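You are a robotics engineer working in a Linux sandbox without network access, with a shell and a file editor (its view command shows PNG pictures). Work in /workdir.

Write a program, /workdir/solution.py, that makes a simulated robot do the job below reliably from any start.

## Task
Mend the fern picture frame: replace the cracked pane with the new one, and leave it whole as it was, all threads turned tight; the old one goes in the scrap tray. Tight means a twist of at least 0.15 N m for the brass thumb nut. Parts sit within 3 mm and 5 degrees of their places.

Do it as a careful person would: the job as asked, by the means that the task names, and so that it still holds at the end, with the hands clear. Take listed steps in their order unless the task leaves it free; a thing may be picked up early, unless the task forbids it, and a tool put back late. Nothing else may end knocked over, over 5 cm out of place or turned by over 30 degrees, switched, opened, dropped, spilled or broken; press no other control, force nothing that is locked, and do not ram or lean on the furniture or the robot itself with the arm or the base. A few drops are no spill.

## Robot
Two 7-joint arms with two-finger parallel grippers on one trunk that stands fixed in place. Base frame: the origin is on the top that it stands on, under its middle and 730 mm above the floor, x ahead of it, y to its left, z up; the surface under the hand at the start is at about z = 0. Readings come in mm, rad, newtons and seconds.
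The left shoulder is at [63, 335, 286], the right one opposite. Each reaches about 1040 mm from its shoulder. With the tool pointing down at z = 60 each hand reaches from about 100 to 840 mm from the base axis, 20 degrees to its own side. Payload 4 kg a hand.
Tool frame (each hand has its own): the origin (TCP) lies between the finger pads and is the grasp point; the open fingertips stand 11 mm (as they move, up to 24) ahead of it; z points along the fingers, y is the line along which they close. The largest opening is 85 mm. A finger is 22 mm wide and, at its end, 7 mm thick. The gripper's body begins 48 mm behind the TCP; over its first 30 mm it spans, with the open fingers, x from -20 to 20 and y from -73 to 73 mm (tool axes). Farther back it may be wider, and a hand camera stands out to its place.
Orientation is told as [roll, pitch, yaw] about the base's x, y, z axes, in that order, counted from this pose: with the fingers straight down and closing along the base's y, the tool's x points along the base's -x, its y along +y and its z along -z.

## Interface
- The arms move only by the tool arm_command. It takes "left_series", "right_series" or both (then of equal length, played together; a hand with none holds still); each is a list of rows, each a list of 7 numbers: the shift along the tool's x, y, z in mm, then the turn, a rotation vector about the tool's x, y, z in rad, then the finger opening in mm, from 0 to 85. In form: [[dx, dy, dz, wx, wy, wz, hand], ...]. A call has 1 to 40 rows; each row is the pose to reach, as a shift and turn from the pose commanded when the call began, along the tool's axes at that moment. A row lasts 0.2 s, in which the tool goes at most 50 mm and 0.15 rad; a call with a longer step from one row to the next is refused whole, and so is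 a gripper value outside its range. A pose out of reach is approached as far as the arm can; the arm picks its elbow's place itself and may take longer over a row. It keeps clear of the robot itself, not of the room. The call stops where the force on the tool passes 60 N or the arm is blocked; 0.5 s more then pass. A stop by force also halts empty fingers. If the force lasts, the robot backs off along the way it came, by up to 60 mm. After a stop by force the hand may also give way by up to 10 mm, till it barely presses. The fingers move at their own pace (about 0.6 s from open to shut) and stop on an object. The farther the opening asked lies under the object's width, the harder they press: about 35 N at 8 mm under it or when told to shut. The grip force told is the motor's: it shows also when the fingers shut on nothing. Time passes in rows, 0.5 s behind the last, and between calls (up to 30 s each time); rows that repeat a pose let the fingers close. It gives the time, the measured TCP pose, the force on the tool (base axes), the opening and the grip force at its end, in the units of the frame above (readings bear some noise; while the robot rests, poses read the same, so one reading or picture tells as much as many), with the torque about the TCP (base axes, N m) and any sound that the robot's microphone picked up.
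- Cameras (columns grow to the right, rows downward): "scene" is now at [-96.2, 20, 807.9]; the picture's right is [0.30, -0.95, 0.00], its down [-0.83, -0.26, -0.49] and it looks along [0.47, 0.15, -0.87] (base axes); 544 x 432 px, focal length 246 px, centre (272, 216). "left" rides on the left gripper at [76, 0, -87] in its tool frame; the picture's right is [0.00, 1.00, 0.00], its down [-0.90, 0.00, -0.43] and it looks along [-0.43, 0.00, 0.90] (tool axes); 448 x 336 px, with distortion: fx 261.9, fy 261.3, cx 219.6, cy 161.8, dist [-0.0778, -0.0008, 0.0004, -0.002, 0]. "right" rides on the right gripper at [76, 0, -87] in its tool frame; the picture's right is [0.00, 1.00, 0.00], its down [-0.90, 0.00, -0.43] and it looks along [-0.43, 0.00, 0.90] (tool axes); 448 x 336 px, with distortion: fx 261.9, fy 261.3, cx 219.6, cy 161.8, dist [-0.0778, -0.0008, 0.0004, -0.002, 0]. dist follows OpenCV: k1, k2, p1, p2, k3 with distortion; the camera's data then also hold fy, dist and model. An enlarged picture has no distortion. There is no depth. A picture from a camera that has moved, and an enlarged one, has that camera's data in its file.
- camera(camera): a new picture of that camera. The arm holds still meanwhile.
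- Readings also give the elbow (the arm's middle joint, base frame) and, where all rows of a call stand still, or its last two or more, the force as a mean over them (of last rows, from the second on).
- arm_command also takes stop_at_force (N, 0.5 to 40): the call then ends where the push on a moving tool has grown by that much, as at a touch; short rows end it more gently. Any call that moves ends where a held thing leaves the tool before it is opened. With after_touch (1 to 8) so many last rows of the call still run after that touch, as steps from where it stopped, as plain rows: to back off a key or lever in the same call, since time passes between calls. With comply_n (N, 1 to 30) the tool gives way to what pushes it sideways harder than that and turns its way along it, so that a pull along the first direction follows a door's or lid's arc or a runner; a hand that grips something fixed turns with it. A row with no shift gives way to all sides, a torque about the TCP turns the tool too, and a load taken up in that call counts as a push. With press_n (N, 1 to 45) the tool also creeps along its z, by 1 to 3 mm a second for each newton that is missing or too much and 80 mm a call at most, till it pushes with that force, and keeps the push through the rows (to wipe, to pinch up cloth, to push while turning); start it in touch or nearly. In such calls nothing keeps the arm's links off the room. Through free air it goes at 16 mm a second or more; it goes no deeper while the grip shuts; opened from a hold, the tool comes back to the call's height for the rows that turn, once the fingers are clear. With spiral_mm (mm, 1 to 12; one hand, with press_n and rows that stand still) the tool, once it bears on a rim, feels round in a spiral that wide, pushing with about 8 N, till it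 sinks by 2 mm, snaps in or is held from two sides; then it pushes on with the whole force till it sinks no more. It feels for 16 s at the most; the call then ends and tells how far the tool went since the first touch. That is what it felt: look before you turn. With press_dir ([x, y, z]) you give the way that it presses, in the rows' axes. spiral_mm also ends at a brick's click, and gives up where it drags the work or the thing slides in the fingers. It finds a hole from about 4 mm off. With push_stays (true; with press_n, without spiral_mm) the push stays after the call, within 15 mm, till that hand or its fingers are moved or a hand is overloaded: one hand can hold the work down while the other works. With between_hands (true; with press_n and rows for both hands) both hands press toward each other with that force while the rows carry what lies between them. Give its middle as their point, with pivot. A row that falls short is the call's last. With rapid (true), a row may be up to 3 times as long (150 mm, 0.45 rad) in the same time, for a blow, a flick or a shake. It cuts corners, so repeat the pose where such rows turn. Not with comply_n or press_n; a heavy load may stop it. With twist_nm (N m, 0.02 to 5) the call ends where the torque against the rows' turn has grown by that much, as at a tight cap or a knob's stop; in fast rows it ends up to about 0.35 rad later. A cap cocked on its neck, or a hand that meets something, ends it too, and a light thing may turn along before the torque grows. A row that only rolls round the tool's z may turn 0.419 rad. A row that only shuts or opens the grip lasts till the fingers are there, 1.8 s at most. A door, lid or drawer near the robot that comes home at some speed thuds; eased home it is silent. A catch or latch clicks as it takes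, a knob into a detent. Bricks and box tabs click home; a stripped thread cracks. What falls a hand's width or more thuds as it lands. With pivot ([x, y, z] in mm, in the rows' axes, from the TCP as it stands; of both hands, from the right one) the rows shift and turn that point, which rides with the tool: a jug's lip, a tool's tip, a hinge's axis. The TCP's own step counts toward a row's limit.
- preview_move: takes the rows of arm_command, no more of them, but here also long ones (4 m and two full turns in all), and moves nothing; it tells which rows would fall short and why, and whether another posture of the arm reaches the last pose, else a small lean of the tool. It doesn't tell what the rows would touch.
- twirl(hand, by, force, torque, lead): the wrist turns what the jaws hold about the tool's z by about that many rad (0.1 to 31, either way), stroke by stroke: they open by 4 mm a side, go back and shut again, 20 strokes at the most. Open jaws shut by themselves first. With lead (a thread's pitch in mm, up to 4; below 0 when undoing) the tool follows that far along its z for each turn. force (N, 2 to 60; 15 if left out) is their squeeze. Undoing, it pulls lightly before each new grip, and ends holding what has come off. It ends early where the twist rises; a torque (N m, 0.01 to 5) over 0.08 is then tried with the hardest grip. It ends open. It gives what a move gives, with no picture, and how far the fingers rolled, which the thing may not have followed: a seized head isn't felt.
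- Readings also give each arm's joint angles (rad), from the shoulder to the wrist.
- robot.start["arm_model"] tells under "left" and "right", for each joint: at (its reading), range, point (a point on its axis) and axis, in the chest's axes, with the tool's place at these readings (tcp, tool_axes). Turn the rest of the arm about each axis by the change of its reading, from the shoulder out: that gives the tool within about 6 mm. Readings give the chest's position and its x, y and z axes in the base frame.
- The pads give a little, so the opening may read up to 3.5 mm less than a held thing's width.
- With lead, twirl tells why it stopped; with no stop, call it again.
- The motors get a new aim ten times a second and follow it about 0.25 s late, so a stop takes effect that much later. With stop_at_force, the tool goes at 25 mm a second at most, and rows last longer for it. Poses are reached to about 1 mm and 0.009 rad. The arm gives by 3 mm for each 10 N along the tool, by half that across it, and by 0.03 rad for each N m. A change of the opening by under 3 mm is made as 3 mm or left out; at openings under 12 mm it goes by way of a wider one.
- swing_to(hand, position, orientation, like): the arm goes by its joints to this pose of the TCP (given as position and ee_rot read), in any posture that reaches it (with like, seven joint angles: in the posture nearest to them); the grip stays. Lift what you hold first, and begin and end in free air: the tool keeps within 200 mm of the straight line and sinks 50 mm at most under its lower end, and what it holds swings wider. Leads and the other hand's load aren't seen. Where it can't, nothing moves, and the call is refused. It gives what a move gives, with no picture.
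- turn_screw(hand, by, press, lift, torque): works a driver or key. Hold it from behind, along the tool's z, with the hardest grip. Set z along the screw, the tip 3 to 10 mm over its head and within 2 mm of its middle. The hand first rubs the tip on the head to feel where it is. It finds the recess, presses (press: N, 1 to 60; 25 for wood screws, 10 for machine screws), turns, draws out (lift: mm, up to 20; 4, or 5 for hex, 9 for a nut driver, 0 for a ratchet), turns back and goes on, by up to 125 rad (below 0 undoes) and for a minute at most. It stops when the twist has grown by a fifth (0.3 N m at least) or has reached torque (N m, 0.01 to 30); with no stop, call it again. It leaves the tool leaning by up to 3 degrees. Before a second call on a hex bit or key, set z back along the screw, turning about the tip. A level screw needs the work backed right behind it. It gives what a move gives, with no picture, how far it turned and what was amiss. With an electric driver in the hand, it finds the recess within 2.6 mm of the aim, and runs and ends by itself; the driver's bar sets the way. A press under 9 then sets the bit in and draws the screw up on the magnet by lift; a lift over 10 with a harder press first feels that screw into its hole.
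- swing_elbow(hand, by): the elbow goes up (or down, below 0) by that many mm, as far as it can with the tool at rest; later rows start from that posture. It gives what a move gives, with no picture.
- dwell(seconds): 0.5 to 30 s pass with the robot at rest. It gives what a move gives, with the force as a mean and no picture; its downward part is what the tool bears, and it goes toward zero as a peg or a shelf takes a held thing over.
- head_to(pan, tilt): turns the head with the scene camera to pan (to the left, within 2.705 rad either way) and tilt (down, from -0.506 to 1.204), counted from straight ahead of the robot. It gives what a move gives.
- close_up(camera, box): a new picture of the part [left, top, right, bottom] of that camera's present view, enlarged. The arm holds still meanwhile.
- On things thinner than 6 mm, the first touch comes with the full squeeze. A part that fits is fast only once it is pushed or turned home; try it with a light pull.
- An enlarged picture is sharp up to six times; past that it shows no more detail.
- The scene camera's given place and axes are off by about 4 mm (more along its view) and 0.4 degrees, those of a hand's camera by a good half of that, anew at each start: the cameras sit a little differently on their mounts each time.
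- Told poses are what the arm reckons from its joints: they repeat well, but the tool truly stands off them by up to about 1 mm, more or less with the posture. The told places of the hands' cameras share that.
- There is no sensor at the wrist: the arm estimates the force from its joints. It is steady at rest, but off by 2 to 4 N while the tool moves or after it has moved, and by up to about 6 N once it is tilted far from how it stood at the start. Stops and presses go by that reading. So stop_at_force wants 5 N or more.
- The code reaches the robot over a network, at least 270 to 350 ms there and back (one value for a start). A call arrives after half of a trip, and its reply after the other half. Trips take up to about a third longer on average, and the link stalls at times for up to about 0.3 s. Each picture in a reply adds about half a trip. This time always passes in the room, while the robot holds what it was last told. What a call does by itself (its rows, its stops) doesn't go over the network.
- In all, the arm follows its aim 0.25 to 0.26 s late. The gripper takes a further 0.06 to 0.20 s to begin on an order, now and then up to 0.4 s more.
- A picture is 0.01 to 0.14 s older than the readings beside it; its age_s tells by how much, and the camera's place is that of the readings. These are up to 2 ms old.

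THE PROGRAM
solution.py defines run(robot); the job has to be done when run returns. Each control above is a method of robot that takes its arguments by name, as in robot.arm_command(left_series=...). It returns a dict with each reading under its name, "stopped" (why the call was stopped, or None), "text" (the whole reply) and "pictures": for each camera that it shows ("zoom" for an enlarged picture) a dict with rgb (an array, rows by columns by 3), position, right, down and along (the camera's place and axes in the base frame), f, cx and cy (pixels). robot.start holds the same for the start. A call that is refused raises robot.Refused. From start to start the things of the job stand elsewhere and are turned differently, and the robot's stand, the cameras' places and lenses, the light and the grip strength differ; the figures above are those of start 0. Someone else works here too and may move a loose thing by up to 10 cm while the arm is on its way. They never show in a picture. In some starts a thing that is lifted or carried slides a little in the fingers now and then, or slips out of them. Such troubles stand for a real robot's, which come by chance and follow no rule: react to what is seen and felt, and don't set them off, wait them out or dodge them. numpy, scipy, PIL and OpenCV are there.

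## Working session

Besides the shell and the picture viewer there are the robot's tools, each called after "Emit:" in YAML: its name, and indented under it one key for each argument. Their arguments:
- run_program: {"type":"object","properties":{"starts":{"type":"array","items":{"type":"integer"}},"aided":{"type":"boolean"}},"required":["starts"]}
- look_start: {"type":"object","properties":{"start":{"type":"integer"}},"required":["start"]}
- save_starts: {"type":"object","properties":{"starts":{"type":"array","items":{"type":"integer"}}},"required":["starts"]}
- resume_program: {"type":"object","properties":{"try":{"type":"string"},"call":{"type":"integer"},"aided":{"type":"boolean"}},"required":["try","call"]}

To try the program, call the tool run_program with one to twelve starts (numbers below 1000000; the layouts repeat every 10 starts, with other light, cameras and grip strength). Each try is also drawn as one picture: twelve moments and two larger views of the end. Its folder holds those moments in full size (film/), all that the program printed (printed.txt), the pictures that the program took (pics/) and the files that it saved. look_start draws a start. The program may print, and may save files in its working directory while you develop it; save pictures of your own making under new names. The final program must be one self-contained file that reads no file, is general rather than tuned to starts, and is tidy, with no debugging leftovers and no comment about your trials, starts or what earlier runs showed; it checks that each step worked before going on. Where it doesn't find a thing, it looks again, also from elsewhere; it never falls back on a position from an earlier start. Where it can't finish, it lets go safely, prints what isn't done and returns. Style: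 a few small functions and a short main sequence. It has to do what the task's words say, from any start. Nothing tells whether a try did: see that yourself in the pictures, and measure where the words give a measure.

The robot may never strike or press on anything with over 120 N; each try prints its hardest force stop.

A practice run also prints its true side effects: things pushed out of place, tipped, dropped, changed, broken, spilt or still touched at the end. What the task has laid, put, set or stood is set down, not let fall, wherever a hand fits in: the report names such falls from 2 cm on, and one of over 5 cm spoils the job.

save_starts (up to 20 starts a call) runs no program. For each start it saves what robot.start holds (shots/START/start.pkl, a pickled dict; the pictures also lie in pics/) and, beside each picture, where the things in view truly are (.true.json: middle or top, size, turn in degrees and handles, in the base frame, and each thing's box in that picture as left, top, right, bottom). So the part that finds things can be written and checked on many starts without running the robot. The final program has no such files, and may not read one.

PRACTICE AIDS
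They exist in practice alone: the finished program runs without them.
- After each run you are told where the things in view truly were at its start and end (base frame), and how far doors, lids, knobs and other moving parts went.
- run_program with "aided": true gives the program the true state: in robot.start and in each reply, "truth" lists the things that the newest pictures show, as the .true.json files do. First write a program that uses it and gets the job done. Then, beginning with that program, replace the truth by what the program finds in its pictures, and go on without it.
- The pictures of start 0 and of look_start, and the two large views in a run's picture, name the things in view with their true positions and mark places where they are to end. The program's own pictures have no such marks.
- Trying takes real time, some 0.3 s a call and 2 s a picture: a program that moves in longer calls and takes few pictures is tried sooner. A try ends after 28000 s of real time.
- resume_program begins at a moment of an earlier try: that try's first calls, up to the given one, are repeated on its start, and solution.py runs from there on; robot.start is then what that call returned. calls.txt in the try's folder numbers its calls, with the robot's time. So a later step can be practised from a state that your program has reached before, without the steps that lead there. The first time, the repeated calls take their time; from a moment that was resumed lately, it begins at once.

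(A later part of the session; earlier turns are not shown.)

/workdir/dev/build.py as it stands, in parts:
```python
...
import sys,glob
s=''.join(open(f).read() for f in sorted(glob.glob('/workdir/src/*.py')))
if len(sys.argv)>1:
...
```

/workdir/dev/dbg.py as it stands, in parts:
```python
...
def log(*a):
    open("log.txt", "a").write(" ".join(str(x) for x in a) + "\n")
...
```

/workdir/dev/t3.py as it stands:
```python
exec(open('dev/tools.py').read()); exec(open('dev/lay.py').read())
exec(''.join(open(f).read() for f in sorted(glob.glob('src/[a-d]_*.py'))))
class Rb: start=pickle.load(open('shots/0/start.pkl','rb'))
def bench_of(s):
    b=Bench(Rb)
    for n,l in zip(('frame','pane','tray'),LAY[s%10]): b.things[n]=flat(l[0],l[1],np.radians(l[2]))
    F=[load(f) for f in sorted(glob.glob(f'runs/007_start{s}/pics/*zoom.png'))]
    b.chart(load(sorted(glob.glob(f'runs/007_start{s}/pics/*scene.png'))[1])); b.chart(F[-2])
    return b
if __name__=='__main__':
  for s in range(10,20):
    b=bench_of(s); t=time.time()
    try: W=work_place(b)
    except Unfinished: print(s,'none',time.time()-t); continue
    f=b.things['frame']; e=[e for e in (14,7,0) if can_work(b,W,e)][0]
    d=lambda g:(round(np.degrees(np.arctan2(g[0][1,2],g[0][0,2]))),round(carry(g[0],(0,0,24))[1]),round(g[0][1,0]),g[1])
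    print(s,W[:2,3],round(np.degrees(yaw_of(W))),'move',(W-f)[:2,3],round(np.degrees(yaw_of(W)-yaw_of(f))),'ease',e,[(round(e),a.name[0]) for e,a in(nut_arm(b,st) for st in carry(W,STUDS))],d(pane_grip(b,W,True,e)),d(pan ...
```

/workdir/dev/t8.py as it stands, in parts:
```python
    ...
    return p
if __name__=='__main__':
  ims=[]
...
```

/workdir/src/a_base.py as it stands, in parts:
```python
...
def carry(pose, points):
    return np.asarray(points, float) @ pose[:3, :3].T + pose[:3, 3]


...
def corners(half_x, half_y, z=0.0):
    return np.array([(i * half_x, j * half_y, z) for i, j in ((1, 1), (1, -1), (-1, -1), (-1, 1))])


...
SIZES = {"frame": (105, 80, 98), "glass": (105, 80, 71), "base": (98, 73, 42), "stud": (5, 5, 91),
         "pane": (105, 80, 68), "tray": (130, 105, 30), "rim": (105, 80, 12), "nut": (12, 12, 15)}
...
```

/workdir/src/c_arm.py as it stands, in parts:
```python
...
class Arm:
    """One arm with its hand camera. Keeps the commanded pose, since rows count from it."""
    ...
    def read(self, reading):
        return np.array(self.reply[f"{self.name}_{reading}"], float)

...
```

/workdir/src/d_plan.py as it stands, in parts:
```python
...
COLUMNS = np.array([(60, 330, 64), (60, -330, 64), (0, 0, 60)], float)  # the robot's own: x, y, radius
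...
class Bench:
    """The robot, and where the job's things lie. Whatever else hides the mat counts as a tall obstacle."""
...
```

```bash
cd /workdir && cat dev/dbg.py; ls runs/015_start27 | head -30 | tr '\n' ' '; tail -n 30 runs/015_start39/log.txt | cut -c1-250
```

```text
# ======================================================== development only
import pickle, base64, zlib, warnings, time, traceback
np.set_printoptions(precision=2, suppress=True, linewidth=200)
DEPTH = []
def log(*a):
    open("log.txt", "a").write(" ".join(str(x) for x in a) + "\n")
def P(T): return None if T is None else np.r_[T[:3, 3], np.degrees(Rotation.from_matrix(T[:3, :3]).as_euler("xyz"))]
class Spy:
    def __init__(s, robot, n=0): s.r, s.start, s.Refused, s.n, s.truth = robot, robot.start, robot.Refused, n, {}
    def __getattr__(s, name):
        def call(**k):
            s.n += 1
            try: r = getattr(s.r, name)(**k)
            except s.Refused as e: log(s.n, name, "REFUSED", e); raise
            h = k.get("hand") or ("left" if "left_series" in k else "right" if "right_series" in k else None)
            if h:
                extra = [l for l in r["text"].split("\n") if not l.startswith(("left_", "right_", "chest", "head", "time", "left joints allow", "right joints allow"))]
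                log(s.n, name[:5], h[0], len(k.get(h + "_series", [])), *[f"{a}={b}" for a, b in k.items() if "series" not in a and a not in ("hand", "position", "orientation", "like")],
                    "t", r.get("time"), *[str(r[h + "_" + q]).replace(" ", "") for q in ("position", "ft_force", "torque", "grip_width", "finger_force")], np.round(r[h + "_joint angles"], 1), r["stopped"] or "", extra or "")
            else: log(s.n, name, k.get("camera", ""))
            s.last = r
            if "left the tool" in str(r.get("stopped")): print("SLIP at call", s.n)
            for t in r.get("truth", []):
                if any(w in t["name"] for w in ("pane", "nut", "rim", "fern", "tray", "block")):
                    c = np.array(t["centre"]); old = s.truth.setdefault(t["name"], [])
                    if not any(norm(c - o) < 2.5 for o in old[-(12 if "nut" in t["name"] else 1):]):
                        old.append(c); log("      T", t["name"], c, t.get("yaw"), t.get("tilt"))
            return r
        return call
def traced(name):
    f = globals()[name]
    def g(*a, **k):
        DEPTH.append(name)
        try: r = f(*a, **k)
        finally: DEPTH.pop()
        if "search" in DEPTH: return r
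        show = lambda x: P(x) if isinstance(x, np.ndarray) and x.shape == (4, 4) else round(float(x), 2) if isinstance(x, float) else x.name if isinstance(x, Arm) else x
        log("   >", name, *[x for x in a if isinstance(x, str)], *(map(show, r) if isinstance(r, tuple) else [show(r)]))
        return r
    globals()[name] = g
_look = Arm.look
def look(s, *a):
    p = _look(s, *a); pickle.dump(p, open(f"p{s.robot.n}.pkl", "wb")); return p
Arm.look = look
def checkpoint(bench, tag):
    d = dict(n=bench.robot.n, bench={k: v for k, v in vars(bench).items() if k not in ("robot", "arms", "left", "right")},
             arms=[{k: v for k, v in vars(a).items() if k not in ("robot", "reply")} for a in bench.arms])
    d["bench"]["to_obstacle"] = bench.to_obstacle.round()
    for a in d["arms"]: a["lens"] = dict(a["lens"], rgb=a["lens"]["rgb"] * 0)
    open(f"state_{tag}.txt", "w").write(base64.b64encode(zlib.compress(pickle.dumps(d))).decode())
    log("=== checkpoint", tag, "after call", bench.robot.n)
def restore(robot):
    if not STATE: return Bench(Spy(robot))
    d = pickle.loads(zlib.decompress(base64.b64decode(STATE)))
    bench = Bench.__new__(Bench); bench.robot = Spy(robot, d["n"]); vars(bench).update(d["bench"])
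    bench.arms = bench.left, bench.right = Arm.__new__(Arm), Arm.__new__(Arm)
    for a, v in zip(bench.arms, d["arms"]): vars(a).update(v, robot=bench.robot, reply=robot.start)
    for a in bench.arms:
        if np.allclose(a.aim, a.rest, atol=.2): a.aim = a.rest
    return bench
def scene(bench, point, r=150):
    pic = bench.robot.camera(camera="scene")["pictures"]["scene"] if not hasattr(Spy, "pic") else Spy.pic
    Spy.pic = pic
    return close_up(bench.robot, "scene", pic, np.array(point, float) + corners(r, r))
calls.txt film film.png log.txt p10.pkl p119.pkl p125.pkl p15.pkl p155.pkl p158.pkl p17.pkl p187.pkl p19.pkl p193.pkl p204.pkl p21.pkl p210.pkl p212.pkl p216.pkl p23.pkl p231.pkl p232.pkl p237.pkl p243.pkl p250.pkl p251.pkl p253.pkl p255.pkl p257.pkl p269.pkl 297 close_up right
   > fit 0.91 [225.42  -8.81  71.72   0.     0.    85.16]
298 arm_c r 2 t 888.8 [169.2,84.6,126.0] [1.1,0.8,-0.9] [-0.05,-0.01,-0.13] 22.9 40.6 [ 0.9  0.6 -0.6  1.8  0.4  0.9  1.6]  
      T brass thumb nut [170.  84. 106.] 75.0 1
      T brass thumb nut [ 429. -161.    8.] 176.0 0
299 arm_c r 8 stop_at_force=9 t 891.3 [169.6,84.4,116.2] [1.2,-0.4,3.8] [-0.12,0.14,0.04] 22.9 40.1 [ 0.9  0.6 -0.6  1.8  0.5  0.8  1.6]  
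      T brass thumb nut [170.  84.  96.] 76.0 0
300 arm_c r 14 t 896.2 [170.4,83.1,117.6] [1.5,-2.6,-9.2] [0.21,-0.06,-0.08] 22.9 39.9 [ 2.   0.7  1.1  1.9 -0.8  1.  -1.3]  
301 arm_c r 1 t 897.2 [169.7,83.8,115.4] [0.4,-3.5,-3.3] [0.24,0.08,-0.02] 22.9 39.4 [ 2.   0.7  1.1  1.9 -0.8  1.  -1.3]  
302 arm_c r 1 t 898.6 [169.8,84.2,115.7] [-0.1,-2.0,-1.0] [0.43,-0.12,0.02] 34.1 0.1 [ 2.   0.7  1.1  1.9 -0.8  1.  -1.3]  
303 arm_c r 1 t 899.6 [170.0,83.8,117.3] [-0.1,-2.3,-0.6] [0.58,-0.04,-0.05] 34.1 0.0 [ 2.   0.7  1.1  1.9 -0.8  1.  -1.3]  
   > start_thread True
304 twirl r 0 by=15 force=25 torque=0.25 lead=1.0 t 961.2 [169.4,84.6,115.6] [0.8,1.1,-1.0] [0.0,0.08,-0.11] 34.1 0.2 [ 1.5  0.5  0.2  1.8 -0.1  0.8 -1.6]  ['fingers rolled: 12.217', 'strokes: 5']
305 twirl r 0 by=15 force=25 torque=0.25 lead=1.0 t 1022.7 [170.7,84.9,114.6] [-0.7,0.4,-2.3] [0.32,-0.17,0.12] 34.1 0.1 [ 1.7  0.6  0.6  1.9 -0.4  0.8 -3. ]  ['fingers rolled: 14.312', 'strokes: 6']
      T brass thumb nut [170.  84.  92.] 128.0 0
      T brass thumb nut [370. 160.   8.] -9.0 0
306 twirl r 0 by=8 force=25 torque=0.25 lead=1.0 t 1073.7 [170.2,84.4,113.3] [0.0,-0.1,-0.2] [0.08,-0.08,0.1] 33.2 0.0 [ 1.1  0.5 -0.2  1.8  0.1  0.8 -0.7] the twist at the wrist rose to the torque asked for ['fingers rolled: 7.453', 'strokes: 5', 's
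=== RAISED put_on_nut Unfinished('a nut does not get tight on its seat')
Traceback (most recent call last):
  File "solution.py", line 1164, in g
    try: r=f(bench,*a)
           ~^^^^^^^^^^
  File "solution.py", line 949, in put_on_nut
    raise Unfinished("a nut does not get tight on its seat")
<run_path>.Unfinished: a nut does not get tight on its seat

307 arm_c l 1 t 1074.7 [60.3,669.2,400.3] [0.6,-0.3,0.2] [0.19,0.11,-0.06] 84.7 0.0 [-1.5  0.1  0.1  1.5 -0.   1.6  0. ]  
308 arm_c l 9 stop_at_force=15 t 1077.3 [59.6,669.5,445.3] [0.1,-0.1,1.0] [0.06,0.07,-0.15] 84.7 0.1 [-1.5  0.1  0.1  1.3 -0.   1.7  0. ]  
309 arm_c r 1 t 1078.8 [170.2,84.4,113.3] [0.1,-0.1,-0.1] [0.08,-0.07,0.1] 47.3 0.0 [ 1.1  0.5 -0.2  1.8  0.1  0.8 -0.7]  
310 arm_c r 9 stop_at_force=15 t 1081.4 [171.4,84.5,159.0] [0.7,1.1,0.1] [0.19,0.13,0.01] 47.3 0.0 [ 1.1  0.5 -0.2  1.8  0.1  0.9 -0.7]  
```

```bash
cd /workdir && ./lq 015_20 150 200 200
```

```text
150 r 14 t 536.4 [250.9,96.7,115.9] [2.0,0.9,-7.3] [0.0,0.16,0.0] 22.7 32.9 
151 r 12 t 540.9 [250.3,96.6,114.5] [-0.7,-1.3,1.4] [0.3,-0.08,-0.06] 32.0 0.1 
152 r 14 t 545.7 [251.2,96.1,116.8] [0.8,-0.2,-7.2] [0.16,0.01,-0.03] 22.7 39.2 
153 r 12 t 550.1 [250.4,96.7,114.8] [1.4,-0.3,1.2] [0.12,0.14,0.01] 31.7 0.0 
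154 r 14 t 554.9 [251.3,96.6,117.0] [3.0,2.0,-7.9] [0.1,0.18,0.15] 22.4 39.2 
155 r 12 t 559.3 [250.2,96.3,116.1] [0.6,-0.1,0.6] [0.09,0.1,0.02] 32.0 0.0 
156 r 14 t 564.1 [251.2,96.2,118.3] [0.9,-0.3,-6.3] [0.18,0.21,-0.04] 22.4 39.1 
 T nut [252. 96. 97.] 76.0 0
 T nut [ 521. -368. 8.] 140.0 0
157 r 5 sf=8 t 565.9 [250.6,96.6,137.4] [2.6,2.7,-8.1] [0.0,0.2,-0.02] 22.4 38.4 
 T fern picture [325. 167. 56.] -103.0 7
 T oak rim [329. 168. 87.] -103.0 7
 T nut [251. 96. 116.] 75.0 7
 T cracked pane [328. 168. 79.] -103.0 7
158 r 2 t 570.6 [250.7,95.8,161.8] [0.6,-0.2,-9.5] [0.23,-0.13,0.04] 22.4 39.3 
 T fern picture [319. 162. 69.] -105.0 15
 T oak rim [327. 163. 99.] -105.0 15
 T nut [200. 280. 8.] -93.0 0
 T nut [250. 96. 140.] 75.0 14
 T cracked pane [325. 163. 92.] -105.0 15
159 r 32 t 576.8 [517.4,-425.6,162.5] [-0.8,0.4,0.9] [0.12,-0.1,0.04] 14.4 0.1 stopped in row 27 (right hand): the held thing left the tool
 T fern picture [ 453. -243. 75.] -44.0 17
 T oak rim [ 454. -233. 105.] -44.0 17
 T nut [ 473. -332. 152.] -67.0 17
 T nut [ 548. -382. 8.] -151.0 0
 T cracked pane [ 454. -236. 97.] -44.0 17
 T scrap tray [ 427. -378. 16.] -99.0 1
=== FAILED take_off_nut 3
=== step take_off_nut 3
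160 r 2 t 578.0 [517.4,-425.2,120.0] [1.3,0.2,0.8] [0.13,0.21,0.15] 85.1 0.1 
 > nuts_seen []
162 r 2 t 579.7 [517.0,-425.5,160.5] [0.5,-0.5,0.8] [0.31,0.01,-0.05] 85.1 0.0 
163 r 4 t 582.1 [554.3,-401.4,279.8] [0.4,-0.1,1.4] [0.14,-0.02,-0.05] 85.1 0.0 
 > nuts_seen [array([ 547.69, -381.1 , 0. ]), array([ 578.58, -390.14, 0. ])]
165 r 7 t 585.5 [547.8,-381.4,120.1] [0.9,-0.4,1.6] [0.25,0.15,-0.06] 85.1 0.1 
 > nuts_seen [array([ 548.64, -381.33, 0. ])]
167 r 2 t 587.2 [549.4,-381.6,47.0] [1.2,0.1,1.4] [0.05,0.08,0.04] 36.5 0.0 
168 r 4 sf=12 t 588.8 [548.1,-381.6,27.0] [0.3,-0.1,1.2] [0.09,0.0,0.09] 36.5 0.0 
169 r 1 t 590.7 [548.4,-381.7,27.3] [0.4,-0.1,1.3] [0.07,0.0,0.09] 22.7 39.0 
170 r 7 t 592.9 [548.6,-381.6,160.3] [0.2,-0.3,0.2] [0.19,0.02,-0.03] 22.7 39.4 
 T nut [ 548. -381. 141.] -151.0 0
171 r 21 t 596.3 [535.8,-415.1,159.7] [0.3,-1.0,0.0] [0.11,0.11,0.01] 22.7 39.6 stopped in row 13 (right hand): the arm was blocked (upper arm on something outside)
 T nut [ 536. -415. 140.] -93.0 1
=== RAISED take_off_nut Unfinished('the right arm did not get through')
<run_path>.Unfinished: the right arm did not get through
172 l 1 t 597.4 [60.6,670.1,400.0] [-0.6,1.4,-0.7] [-0.13,-0.13,0.1] 85.1 0.1 ['the right upper arm leant on something, up to 10 N', 'stops so far: 1']
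173 l 9 sf=15 t 600.0 [60.2,670.1,445.4] [-0.3,1.4,-0.3] [-0.12,-0.05,-0.02] 85.1 0.1 ['the right upper arm leant on something, up to 6 N', 'stops so far: 1']
174 r 27 sf=8 t 603.8 [541.3,-412.0,105.3] [0.8,-0.5,1.2] [0.22,0.1,0.02] 22.7 39.4 stopped in row 15 (right hand): the arm was blocked (upper arm on something outside)
 T nut [ 542. -413. 85.] -92.0 2
175 r 1 t 605.2 [541.5,-411.9,104.1] [0.1,-0.6,0.8] [0.12,-0.04,0.09] 36.8 0.1 ['the right upper arm leant on something, up to 8 N', 'hardest press of base, trunk or arm so far: 67 N', 'stops so far: 
 T nut [ 584. -415. 8.] -88.0 180
 T nut [ 579. -391. 8.] 126.0 0
176 r 9 sf=15 t 607.8 [540.3,-412.2,149.2] [0.8,0.4,1.0] [0.11,0.21,-0.07] 36.8 0.2 ['the right upper arm leant on something, up to 12 N', 'hardest press of base, trunk or arm so far: 67 N', 'stops so
```

View /workdir/runs/015_start20/film.png

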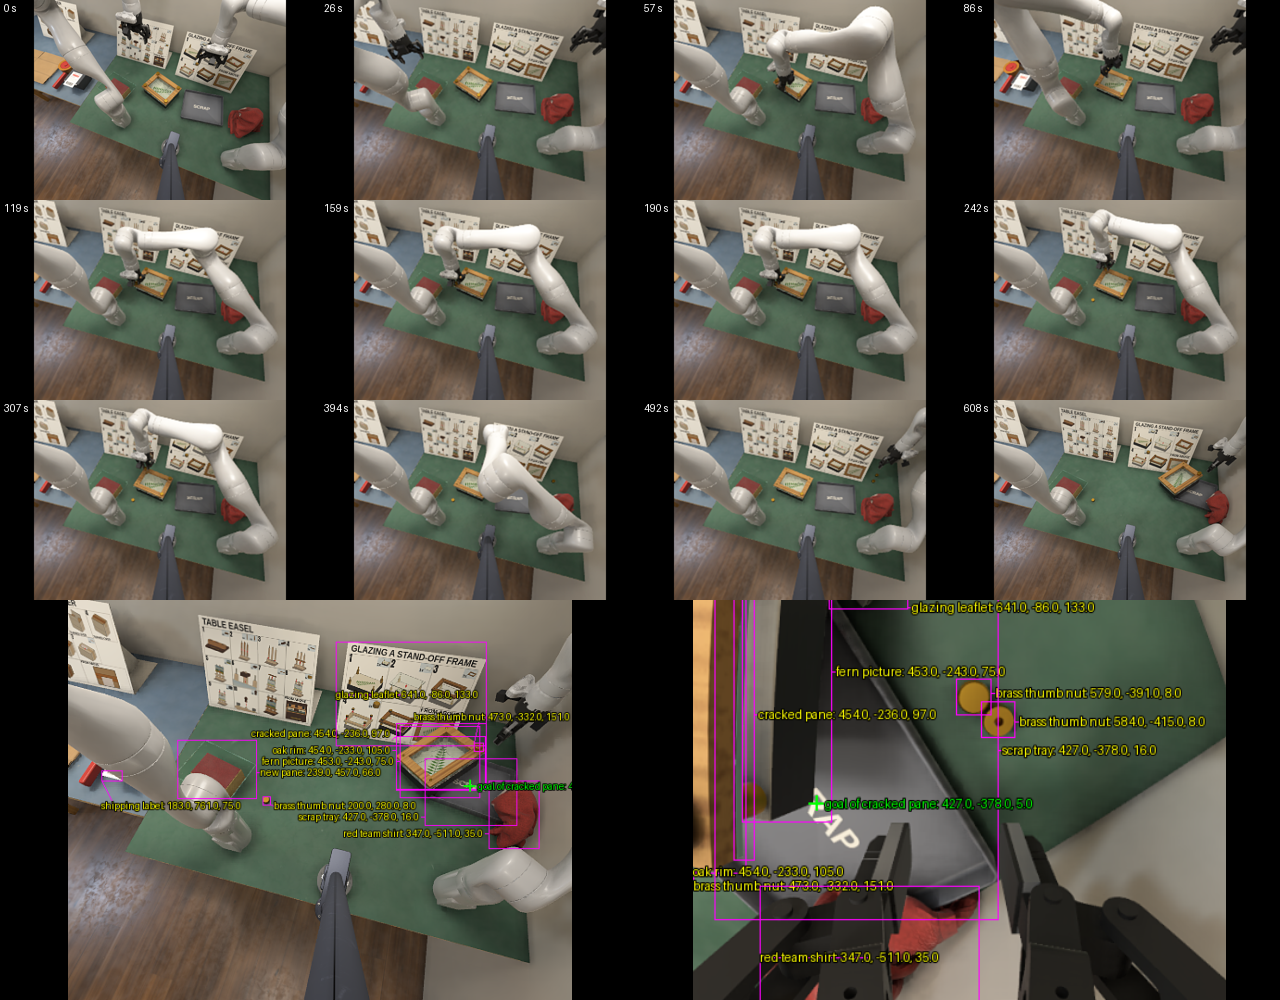

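```bash
cd /workdir && cat > dev/t20.py <<'E'
import glob,re,numpy as np
for f in sorted(glob.glob('runs/01[35]_*/log.txt')):
    L=open(f).read().split('\n'); cur=None
    for l in L:
        if l.startswith('=== step'):
            if cur: print(f[5:16],name,len(cur),' '.join(cur))
            cur=[] if 'take_off_nut' in l else None; name=l[-1]
        m=re.match(r'(\d+) arm_c (.) (14|5 stop_at_force=8) t \S+ \[(\S+)\] \[(\S+)\]',l)
        if m and cur is not None:
            z=float(m[4].split(',')[2]); fz=float(m[5].split(',')[2]); cur.append(('| ' if m[3]!='14' else '')+f'{fz:.0f}'+(f'@{z:.0f}' if len(cur) in (0,8,9) else ''))
E
python dev/t20.py | cut -c1-110
```

```text
013_start21 0 11 -7@111 -8 -6 -8 -8 -6 -7 -7 -8@117 1@121 | 1
013_start21 1 11 -7@112 -9 -6 -7 -7 -8 -7 -7 -8@117 -1@121 | -0
013_start21 2 11 -7@112 -9 -9 -8 -6 -8 -4 -10 -6@118 1@121 | -1
013_start21 3 11 -5@112 -9 -6 -8 -7 -7 -5 -8 -7@118 1@121 | 1
013_start22 0 11 -8@111 -10 -10 -6 -9 -8 -9 -10 -8@117 -2@120 | -0
013_start22 1 11 -9@112 -7 -6 -6 -9 -9 -7 -8 -7@118 -1@120 | -1
013_start22 2 11 -9@111 -9 -9 -9 -10 -9 -7 -9 -7@118 -2@121 | -2
013_start22 3 11 -7@113 -9 -8 -8 -7 -7 -9 -8 -10@118 -2@121 | -4
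013_start23 0 11 -9@111 -7 -8 -9 -7 -8 -8 -6 -8@117 0@120 | 0
013_start23 1 11 -8@112 -8 -6 -8 -4 -7 -7 -7 -8@118 -0@121 | -1
013_start23 2 11 -7@113 -6 -7 -8 -8 -8 -7 -7 -8@119 -0@122 | -0
013_start23 3 11 -9@114 -7 -6 -7 -8 -6 -8 -8 -9@120 -1@122 | -0
013_start24 0 11 -5@112 -8 -7 -6 -6 -7 -5 -7 -6@117 0@120 | -1
013_start24 1 11 -6@112 -8 -9 -9 -9 -7 -7 -7 -8@118 1@121 | 0
013_start24 2 11 -7@111 -6 -8 -7 -7 -7 -6 -6 -6@118 1@121 | 0
013_start24 3 11 -8@113 -8 -8 -5 -7 -8 -6 -8 -6@118 -0@121 | -2
013_start25 0 11 -4@111 -3 -4 -6 -4 -5 -5 -5 -5@117 0@121 | 0
013_start25 1 11 -6@112 -7 -7 -7 -9 -8 -8 -8 -7@118 -1@121 | 0
013_start25 2 11 -10@112 -9 -9 -5 -6 -7 -8 -7 -10@117 -0@121 | -1
013_start25 3 11 -6@113 -9 -6 -6 -9 -7 -6 -7 -9@118 -0@122 | -0
013_start26 0 12 -2@400 -10 -10 -12 -11 -8 -10 -10 -10@117 -10@118 -4 | -3
013_start26 1 11 -10@112 -10 -9 -8 -8 -9 -10 -10 -11@118 -2@121 | -4
013_start26 2 11 -10@112 -9 -9 -9 -10 -10 -9 -9 -10@118 -1@121 | -1
013_start26 3 12 -1@191 -9 -10 -9 -10 -10 -9 -8 -10@117 -11@118 -3 | -4
013_start29 0 12 -2@401 -7 -8 -10 -7 -8 -5 -9 -6@117 -11@118 1 | 0
013_start29 1 11 -9@112 -10 -11 -10 -9 -9 -9 -10 -8@118 -3@121 | -3
013_start29 2 11 -8@112 -5 -8 -4 -6 -6 -7 -7 -8@118 -0@121 | -0
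013_start29 3 11 -10@112 -10 -8 -11 -9 -10 -11 -9 -9@118 -1@121 | -2
015_start20 0 12 2@191 -7 -7 -7 -8 -6 -6 -7 -6@116 -7@117 -0 | 0
015_start20 1 11 -7@112 -7 -7 -6 -6 -8 -6 -5 -5@118 2@122 | -0
015_start20 2 11 -7@113 -6 -6 -6 -6 -6 -7 -7 -7@119 1@122 | 0
015_start20 3 8 -8@113 -7 -6 -7 -7 -8 -6 | -8
015_start27 0 11 -9@112 -7 -10 -8 -7 -8 -4 -8 -8@118 -1@120 | -0
015_start27 1 11 -8@112 -9 -7 -8 -6 -8 -7 -10 -4@117 -1@121 | -2
015_start27 2 11 -8@111 -9 -8 -8 -7 -7 -8 -9 -8@117 -2@121 | -1
015_start27 3 11 -7@112 -9 -8 -8 -8 -8 -8 -8 -8@118 -2@122 | -2
015_start30 0 12 -0@191 -6 -7 -6 -7 -8 -9 -7 -7@116 -8@117 -1 | 0
015_start30 1 11 -7@112 -8 -7 -8 -7 -8 -9 -6 -8@117 -1@122 | -1
015_start30 2 11 -9@113 -9 -6 -7 -6 -8 -6 -7 -8@119 0@122 | -2
015_start30 3 11 -8@114 -8 -9 -7 -8 -8 -8 -7 -8@119 -1@123 | -2
015_start32 0 11 -9@111 -8 -10 -8 -7 -7 -10 -9 -8@117 -2@121 | -1
015_start32 1 11 -8@112 -8 -7 -7 -8 -9 -6 -8 -8@118 -0@121 | 1
015_start32 2 11 -9@112 -9 -9 -8 -9 -9 -10 -8 -10@117 -2@120 | -3
015_start32 3 11 -11@112 -8 -11 -9 -10 -11 -10 -8 -9@118 -0@121 | -2
015_start33 0 11 -8@111 -8 -8 -8 -7 -8 -6 -8 -7@117 -0@121 | -0
015_start33 1 11 -7@112 -7 -7 -7 -6 -7 -6 -6 -6@118 -0@121 | 1
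015_start33 2 11 -9@112 -8 -6 -7 -9 -7 -8 -8 -10@117 -0@121 | -2
015_start33 3 11 -7@112 -8 -8 -6 -7 -6 -6 -7 -5@118 0@121 | -0
015_start34 0 11 -7@111 -8 -7 -9 -2 -7 -9 -9 -5@117 -2@121 | -1
015_start34 1 11 -8@112 -10 -10 -11 -10 -9 -10 -10 -9@118 -2@121 | -2
015_start34 2 11 -9@112 -9 -9 -10 -6 -6 -9 -7 -7@118 -1@121 | -1
015_start34 3 11 -9@112 -8 -9 -6 -9 -7 -9 -8 -8@118 -1@121 | -2
015_start35 0 11 -7@111 -8 -9 -8 -6 -9 -5 -8 -7@117 -0@121 | -0
015_start35 1 11 -7@112 -9 -9 -8 -9 -8 -9 -8 -8@118 -0@121 | -1
015_start35 2 11 -10@112 -6 -7 -4 -7 -6 -8 -6 -7@118 0@121 | 1
015_start35 3 11 -7@113 -6 -8 -8 -7 -7 -6 -6 -7@118 2@121 | 1
015_start36 0 12 -2@401 -8 -8 -8 -8 -8 -6 -8 -7@117 -8@118 -0 | -1
015_start36 1 11 -8@112 -6 -7 -7 -8 -8 -8 -7 -8@118 0@121 | -1
015_start36 2 11 -9@112 -9 -7 -8 -8 -10 -10 -9 -9@118 -1@121 | -1
015_start36 3 12 0@191 -8 -7 -8 -7 -8 -8 -8 -6@118 -7@118 -2 | -1
015_start37 0 12 -9@111 -8 -8 -8 -9 -7 -8 -9 -9@117 -1@121 | -2 0
015_start37 1 11 -5@112 -8 -9 -7 -7 -8 -10 -6 -10@118 -2@120 | -2
015_start37 2 11 -10@111 -10 -9 -9 -10 -9 -10 -9 -9@117 -1@121 | -2
015_start39 0 12 1@401 -8 -8 -6 -9 -8 -9 -9 -9@117 -8@117 -1 | -1
015_start39 1 11 -8@113 -6 -6 -7 -8 -8 -7 -8 -7@118 0@121 | 0
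015_start39 2 12 -7@112 -8 -5 -6 -5 -7 -6 -8 -8@118 -1@121 | -0 -0
015_start39 3 11 -8@112 -8 -5 -8 -7 -8 -6 -9 -7@119 -1@121 | -1
```

```bash
cd /workdir && cat dev/t5.py | head -50; ./lq 015_28 0 200 150 | tail -n 62
```

```text
__name__='x'
exec(open('dev/t3.py').read())
ims=[]
for s in range(10,20):
    b=bench_of(s); t=time.time(); home=b.things['frame']; W=work_place(b)
    e,arm,g=bar_grip(b,raised(home,71),raised(W,71))
    b.things['frame']=W
    try: R=rim_place(b)
    except Unfinished: print(s,'no rim place'); continue
    e2,arm2,g2=bar_grip(b,raised(W,71),R,glass=W,**studs_of(W))
    b.things['rim']=R
    for k,p in enumerate(carry(W,STUDS)):
        b.things[f'nut {k}']=shift(*nut_place(b,nut_arm(b,p)[1],p))
    print(s,'drag',round(e),arm.name,g[:2,3],'rim',R[:2,3],round(np.degrees(yaw_of(R)-yaw_of(W))),round(e2),arm2.name,g2[:2,3],'%.1fs'%(time.time()-t),flush=True)
    im=cv2.cvtColor(cv2.resize(((b.to_obstacle>0)*200).astype(np.uint8),None,fx=2,fy=2),cv2.COLOR_GRAY2RGB)
    for n,T in [*b.things.items(),('frame',home)]:
        c=carry(T,corners(*SIZES[n.split()[0]][:2])); cv2.polylines(im,[((c-b.FLOOR[0,0])[:,1::-1]/2).astype(np.int32)],True,(255,0,0) if n=='rim' else (0,160,0) if T is home else (0,0,255))
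    ims.append(im[::-1,::-1][:,50:650])
ims+=ims[:12-len(ims)]
save(np.vstack([np.hstack(ims[k:k+3]) for k in (0,3,6,9)]))
64 r 2 t 112.2 [245.3,231.9,126.9] [0.1,3.0,0.8] [-0.34,-0.08,0.13] 44.8 0.1 
65 r 6 sf=12 t 114.2 [245.1,231.9,96.5] [-0.2,-0.8,1.7] [0.14,-0.06,0.01] 44.8 0.1 
66 r 1 t 115.5 [245.2,231.9,96.7] [0.4,-0.2,2.2] [0.03,-0.11,-0.18] 28.1 29.9 
67 r 4 t 117.1 [245.4,232.0,96.6] [-0.4,-2.1,1.9] [-0.03,0.0,-0.9] 28.8 31.0 
68 r 1 t 118.3 [245.1,233.3,96.4] [-0.3,0.7,0.8] [-0.16,-0.07,0.06] 43.9 0.1 
69 r 4 t 119.9 [244.7,232.8,160.0] [0.0,0.3,-0.7] [0.0,-0.02,0.07] 43.9 0.1 
70 r 2 t 121.2 [270.9,241.9,191.4] [0.5,1.4,0.0] [-0.17,0.01,0.12] 85.1 0.0 
 > fit 1.0 [310.31 243.2 70.93 0. 0. 100.04]
72 r 10 t 125.2 [271.2,-62.2,399.8] [0.2,0.2,0.5] [-0.03,-0.02,0.04] 85.1 0.0 
73 swing r 0 t 128.2 [399.1,-298.1,399.7] [-1.3,1.7,0.0] [-0.24,-0.17,0.08] 85.1 0.0 
74 swing l 0 t 133.9 [381.2,218.7,400.4] [1.6,0.7,-1.6] [-0.14,0.25,0.1] 85.1 0.1 
75 l 3 t 135.3 [334.8,234.7,290.9] [1.4,-0.6,1.0] [0.21,0.06,0.11] 85.1 0.1 
 > fit 1.0 [310.78 241.27 73.81 0. 0. 100. ]
77 l 12 t 139.0 [310.4,241.5,190.8] [0.3,-1.3,0.5] [0.19,0.05,0.19] 85.1 0.1 
 > fit 0.99 [311.56 243.62 73.5 0. 0. 100. ]
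79 l 24 t 145.0 [310.7,241.0,190.8] [-0.2,-1.0,-0.2] [0.18,-0.01,0.34] 85.1 0.0 
 > fit 0.99 [308.56 242.07 73.52 0. 0. 99.94]
 > rim_place [105. 175. 0. 0. 0. 25.]
=== step take_off_nut 0
81 l 12 t 153.6 [381.1,216.8,400.3] [0.9,0.4,0.8] [-0.14,0.04,0.12] 85.1 0.0 
82 swing l 0 t 159.1 [60.0,670.4,399.9] [2.0,-0.8,0.1] [0.05,0.23,0.21] 85.1 0.0 
83 swing r 0 t 162.8 [272.0,-64.1,399.6] [-0.3,-0.1,0.1] [0.12,-0.13,0.1] 85.1 0.0 
84 r 13 t 166.3 [233.1,316.6,190.7] [-0.1,0.2,0.2] [0.01,-0.09,0.06] 85.1 0.0 
 > fit 1.0 [310.7 243.34 71.01 0. 0. 100.09]
86 r 2 t 168.4 [233.5,318.4,134.9] [-0.2,1.3,0.7] [-0.12,-0.09,0.09] 36.4 0.1 
87 r 5 sf=12 t 170.2 [233.6,318.9,110.5] [-0.4,1.2,0.0] [-0.19,-0.07,0.13] 36.4 0.1 
88 r 14 t 175.8 [233.9,318.7,111.8] [-1.3,1.5,-7.5] [0.01,0.01,0.11] 22.9 25.3 
89 r 12 t 180.8 [233.4,318.7,111.3] [1.7,0.1,-0.5] [0.03,0.19,0.0] 32.0 0.0 
90 r 14 t 186.4 [233.2,318.4,112.4] [-1.1,0.5,-8.3] [-0.09,-0.25,0.13] 22.3 24.1 
 T nut [233. 318. 93.] 31.0 0
91 r 12 t 191.8 [233.5,318.4,111.6] [-1.1,1.0,0.4] [-0.17,-0.11,0.1] 32.4 0.2 
92 r 14 t 197.4 [233.1,318.2,112.7] [0.7,-0.3,-8.5] [0.15,0.09,0.07] 22.3 24.1 
93 r 12 t 202.6 [233.9,318.6,111.5] [-0.6,1.0,0.1] [-0.06,-0.12,0.04] 32.4 0.1 
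94 r 14 t 208.2 [233.1,318.9,113.6] [-0.1,1.2,-6.9] [0.04,-0.01,0.1] 22.9 26.9 
95 r 12 t 213.3 [232.9,318.6,113.3] [-0.8,0.7,0.3] [0.02,-0.19,0.07] 32.0 0.0 
96 r 14 t 218.8 [233.3,318.5,114.8] [0.5,0.0,-7.7] [0.14,0.1,0.11] 22.9 25.0 
97 r 12 t 223.9 [232.8,318.9,113.9] [0.4,0.6,0.3] [-0.11,0.14,-0.03] 32.0 0.1 
98 r 14 t 229.6 [233.5,318.4,115.4] [0.1,0.9,-7.1] [-0.1,-0.01,0.05] 22.9 24.1 
99 r 12 t 234.6 [232.7,318.3,114.7] [-0.5,1.3,0.5] [-0.14,-0.14,0.0] 31.7 0.1 
100 r 14 t 240.0 [233.7,318.4,115.5] [0.3,0.9,-8.8] [-0.1,0.01,0.08] 22.3 22.7 
 T nut [233. 318. 96.] 123.0 0
101 r 12 t 245.0 [232.7,318.5,114.4] [-0.1,0.0,0.4] [0.03,0.04,0.0] 32.4 0.2 
102 r 14 t 250.5 [233.4,318.9,116.5] [-1.2,0.3,-6.7] [0.14,0.08,0.06] 22.0 24.5 
103 r 12 t 255.5 [233.1,319.0,115.8] [0.0,0.3,0.1] [-0.01,-0.01,0.09] 32.4 0.1 
104 r 14 t 261.2 [233.4,318.7,117.0] [0.9,0.3,-7.3] [0.0,0.18,0.0] 22.9 27.5 
105 r 12 t 266.2 [233.6,318.8,116.5] [-1.2,1.2,1.1] [-0.03,-0.22,0.08] 32.0 0.1 
106 r 14 t 271.6 [232.8,318.7,120.8] [-0.1,1.0,-0.3] [0.0,0.08,0.04] 22.9 27.3 
 T nut [234. 319. 101.] 106.0 0
107 r 5 sf=8 t 273.4 [233.0,318.8,141.2] [-0.1,0.6,-1.4] [0.0,-0.13,0.01] 22.9 27.4 
 T nut [234. 319. 122.] 106.0 0
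108 r 1 t 277.2 [232.7,318.8,160.2] [0.2,1.9,-0.8] [-0.28,-0.07,0.05] 22.9 27.2 
 T nut [233. 319. 140.] 106.0 0
109 r 24 t 282.7 [450.5,-167.6,160.8] [1.3,0.8,-0.7] [-0.03,0.12,0.04] 22.9 27.7 stopped in row 20 (right hand): the arm was blocked (upper arm on som
 T nut [ 451. -168. 141.] 73.0 1
=== RAISED take_off_nut Unfinished('the right arm did not get through')
<run_path>.Unfinished: the right arm did not get through
110 l 1 t 283.6 [60.1,670.2,399.7] [2.0,-0.7,0.2] [0.02,0.23,0.2] 85.1 0.0 ['hardest press of base, trunk or arm so far: 65 N', 'stops so far: 1']
111 l 9 sf=15 t 286.2 [60.7,670.0,445.3] [1.3,0.2,-1.1] [-0.17,0.11,0.18] 85.1 0.0 ['hardest press of base, trunk or arm so far: 65 N', 'stops so far:
112 r 28 sf=8 t 292.9 [450.7,-167.9,27.4] [-0.6,1.0,1.7] [-0.13,-0.13,0.17] 22.9 27.0 stopped in row 28 (right hand): the force on the tool changed by
 T nut [ 451. -168. 8.] 73.0 0
113 r 1 t 294.1 [450.8,-167.9,27.4] [-0.3,0.9,1.5] [-0.1,-0.14,0.16] 37.3 0.1 ['hardest press of base, trunk or arm so far: 65 N', 'stops so far: 1']
114 r 9 sf=15 t 296.6 [450.3,-167.8,72.7] [-0.8,0.1,-1.2] [-0.02,-0.03,0.04] 37.3 0.1 ['hardest press of base, trunk or arm so far: 65 N', 'stops so f
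```

```bash
cd /workdir && ./lq 015_37 150 400 220 | grep -B6 -A2 -m1 blocked;  ./lq 015_32 150 500 220 | grep -B12 -A1 -m1 RAISED
```

```text
183 r 14 t 644.7 [246.0,169.9,121.9] [-1.2,-1.6,-1.3] [0.14,-0.23,0.08] 22.8 24.9 
 T nut [247. 171. 101.] 98.0 0
184 r 5 sf=8 t 646.5 [246.2,170.1,141.7] [0.7,0.0,-3.9] [-0.19,0.07,0.08] 22.8 25.6 
 T nut [247. 171. 121.] 98.0 0
185 r 1 t 651.4 [245.9,170.0,161.6] [-0.2,-1.0,-2.3] [0.14,0.0,-0.09] 22.8 25.2 
 T nut [247. 171. 140.] 98.0 0
186 r 29 t 656.1 [441.8,-178.2,161.0] [-0.4,-1.4,-2.0] [0.07,-0.08,0.03] 22.8 24.7 stopped in row 20 (right hand): the arm was blocked (upper arm on something outside)
 T nut [ 501. -239. 8.] 160.0 0
 T nut [ 443. -179. 140.] -3.0 0
315 l 1 t 1091.2 [363.3,323.7,115.5] [2.7,1.8,1.4] [-0.31,0.45,0.03] 34.6 0.0 
316 l 1 t 1092.2 [363.4,323.6,117.0] [1.7,1.6,0.7] [-0.28,0.29,0.0] 34.6 0.1 
 > start_thread True
317 twirl l 0 by=15 force=25 torque=0.25 lead=1.0 t 1153.9 [363.3,324.7,114.2] [1.5,0.9,0.9] [-0.09,0.13,-0.01] 34.6 0.1 ['fingers rolled: 14.835', 'strokes: 6']
 T nut [363. 325. 93.] 51.0 0
 T nut [430. 160. 8.] -82.0 0
318 twirl l 0 by=15 force=25 torque=0.25 lead=1.0 t 1213.4 [362.9,324.9,112.2] [1.3,1.8,0.3] [-0.26,0.16,-0.04] 34.6 0.1 ['fingers rolled: 12.566', 'strokes: 5']
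319 twirl l 0 by=8 force=25 torque=0.25 lead=1.0 t 1254.2 [363.6,325.0,111.4] [-0.5,1.3,1.6] [-0.14,-0.13,0.02] 33.9 0.1 the twist at the wrist rose to the torque asked for ['fingers rolled: 5.725', 'strokes: 4', 'stoppe
 T nut [363. 325. 90.] 48.0 0
=== step put_on_nut 2
320 l 3 t 1255.6 [363.7,325.0,160.5] [0.4,1.5,0.7] [-0.23,0.08,-0.12] 33.9 0.2 
321 l 22 t 1258.2 [376.8,324.4,247.2] [0.4,1.0,1.3] [-0.15,0.01,0.04] 33.9 0.0 ['left hand out of reach, approached as far as the arm can: row 9 (row 9: joint 6, 7 at its end (1 is at the shoulder); short by 11.0 mm and 
=== RAISED put_on_nut Unfinished('the left arm did not get through')
 (bench.left if arm is bench.right else bench.right).stand_by()
```

```bash
cd /workdir && J=1 ./lq 015_28 102 109 220 | grep -v " T "; J=1 ./lq 015_32 319 321 420 | grep -v " T "; cat dev/tools.py | head -40; cat > dev/t21.py <<'E'
import sys,glob,pickle,zlib,base64
src=''.join(open(f).read() for f in sorted(glob.glob('/workdir/src/*.py')))
exec(src)
np.set_printoptions(precision=1,suppress=True,linewidth=200)
def load(f):
    d=pickle.loads(zlib.decompress(base64.b64decode(open(f).read())))
    b=Bench.__new__(Bench); vars(b).update(d['bench']); b.arms=b.left,b.right=Arm.__new__(Arm),Arm.__new__(Arm)
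    for a,v in zip(b.arms,d['arms']): vars(a).update(v)
    return b
def states(run): return sorted(glob.glob(f'runs/{run}/state_*.txt'),key=lambda f:int(f.split('_')[-1][:-4]))
def draw(b,home=None):
    im=cv2.cvtColor(cv2.resize(((b.to_obstacle>0)*200).astype(np.uint8),None,fx=2,fy=2),cv2.COLOR_GRAY2RGB)
    for n,T in [*b.things.items(),*([('frame',home)] if home is not None else [])]:
        c=carry(T,corners(*SIZES[n.split()[0]][:2])); cv2.polylines(im,[((c-b.FLOOR[0,0])[:,1::-1]/2).astype(np.int32)],True,(255,0,0) if n=='rim' else (0,160,0) if T is home else (0,0,255))
    for x,y,r in COLUMNS: cv2.circle(im,(int(y+600)//2,int(x+100)//2),int(r)//2,(255,128,0))
    return np.ascontiguousarray(im[::-1,::-1][:,50:730])
def sheet(ims,n=2):
    ims=ims+[ims[0]*0]*(-len(ims)%n)
    cv2.imwrite('m.png',np.vstack([np.hstack(ims[k:k+n]) for k in range(0,len(ims),n)])[...,::-1])
if __name__=='__main__':
    ims=[]
    for s in (30,31,32,33,34,35,36,37,28,39):
        S=states(f'015_start{s}'); b=load(S[min(len(S)-1,7)]); im=draw(b,load(S[0]).things['frame']); cv2.putText(im,str(s),(10,30),0,1,(255,255,0)); ims.append(im)
    sheet(ims)
E
python dev/t21.py
```

```text
102 r 14 t 250.5 [233.4,318.9,116.5] [-1.2,0.3,-6.7] [0.14,0.08,0.06] 22.0 24.5 [ 1.1 1.2 -0.9 0.7 0.8 1.5 1.8] 
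103 r 12 t 255.5 [233.1,319.0,115.8] [0.0,0.3,0.1] [-0.01,-0.01,0.09] 32.4 0.1 [ 1.6 1.1 0.9 0.8 -0.8 1.5 -1.8] 
104 r 14 t 261.2 [233.4,318.7,117.0] [0.9,0.3,-7.3] [0.0,0.18,0.0] 22.9 27.5 [ 1.1 1.2 -0.9 0.7 0.8 1.5 1.8] 
105 r 12 t 266.2 [233.6,318.8,116.5] [-1.2,1.2,1.1] [-0.03,-0.22,0.08] 32.0 0.1 [ 1.6 1.1 0.9 0.8 -0.8 1.5 -1.7] 
106 r 14 t 271.6 [232.8,318.7,120.8] [-0.1,1.0,-0.3] [0.0,0.08,0.04] 22.9 27.3 [ 1.1 1.2 -0.8 0.7 0.8 1.5 1.8] 
107 r 5 sf=8 t 273.4 [233.0,318.8,141.2] [-0.1,0.6,-1.4] [0.0,-0.13,0.01] 22.9 27.4 [ 1.1 1.1 -0.8 0.7 0.8 1.5 1.8] 
108 r 1 t 277.2 [232.7,318.8,160.2] [0.2,1.9,-0.8] [-0.28,-0.07,0.05] 22.9 27.2 [ 1.1 1.1 -0.8 0.6 0.7 1.6 1.8] 
109 r 24 t 282.7 [450.5,-167.6,160.8] [1.3,0.8,-0.7] [-0.03,0.12,0.04] 22.9 27.7 [-0.2 0.6 -0.8 1.8 0.5 1. 1.9] stopped in row 20 (right hand): the arm was blocked (upper arm on something outside)
=== RAISED take_off_nut Unfinished('the right arm did not get through')
<run_path>.Unfinished: the right arm did not get through
319 twirl l 0 by=8 force=25 torque=0.25 lead=1.0 t 1254.2 [363.6,325.0,111.4] [-0.5,1.3,1.6] [-0.14,-0.13,0.02] 33.9 0.1 [-0.9 0.9 -1.5 2.2 1. 1.1 2.4] the twist at the wrist rose to the torque asked for ['fingers rolled: 5.725', 'strokes: 4', 'stopped: the twist at the wrist rose to the torque asked for']
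=== step put_on_nut 2
320 l 3 t 1255.6 [363.7,325.0,160.5] [0.4,1.5,0.7] [-0.23,0.08,-0.12] 33.9 0.2 [-1. 0.8 -1.6 2.1 0.9 1.2 2.5] 
321 l 22 t 1258.2 [376.8,324.4,247.2] [0.4,1.0,1.3] [-0.15,0.01,0.04] 33.9 0.0 [-0.7 1.3 -2.3 1.9 1. 2. 3.1] ['left hand out of reach, approached as far as the arm can: row 9 (row 9: joint 6, 7 at its end (1 is at the shoulder); short by 11.0 mm and 0.122 rad)']
=== RAISED put_on_nut Unfinished('the left arm did not get through')
 (bench.left if arm is bench.right else bench.right).stand_by()
<run_path>.Unfinished: the left arm did not get through
import json,glob,pickle,sys
exec(open('/workdir/dev/lib0.py').read())
def load(f):
    d=json.load(open(f[:-4]+'.json')); d={k:(np.array(v) if isinstance(v,list) else v) for k,v in d.items()}
    d['rgb']=cv2.imread(f)[...,::-1].copy(); return d
def ortho(pic,z,x0,x1,y0,y1,res,grid=0):
    X,Y=np.meshgrid(np.arange(x1,x0,-res),np.arange(y1,y0,-res),indexing='ij')
    uv=project(pic,np.stack([X,Y,X*0+z],-1)).astype(np.float32)
    im=cv2.remap(pic['rgb'],uv[...,0]-.5,uv[...,1]-.5,cv2.INTER_CUBIC)
    if grid:
        for x in range(int(np.ceil(x0/grid)*grid),int(x1),grid):
            r=int((x1-x)/res); im[r:r+1,::3]=(255,255,0); cv2.putText(im,str(x),(0,r),0,.4,(255,0,255))
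        for y in range(int(np.ceil(y0/grid)*grid),int(y1),grid):
            c=int((y1-y)/res); im[::3,c:c+1]=(255,255,0); cv2.putText(im,str(y),(c,10),0,.4,(255,0,255))
    return im
def save(im,f='m.png'): cv2.imwrite('/workdir/'+f,np.ascontiguousarray(im[...,::-1]) if im.ndim==3 else im)
def pics(run):
    """call number -> file"""
    n=[int(l.split()[0]) for l in open(run+'/log.txt') if l.split()[1:2]==['close_up']]
    F=sorted(glob.glob(run+'/pics/*zoom.png'),key=lambda f:int(f.split('/')[-1].split('_')[0]))
    return dict(zip(n,F[len(F)-len(n):]))
def state(run,tag):
    import zlib,base64; return pickle.loads(zlib.decompress(base64.b64decode(open(f'{run}/state_{tag}.txt').read())))
import os; os.path.exists('/workdir/m.png') and os.remove('/workdir/m.png')
```

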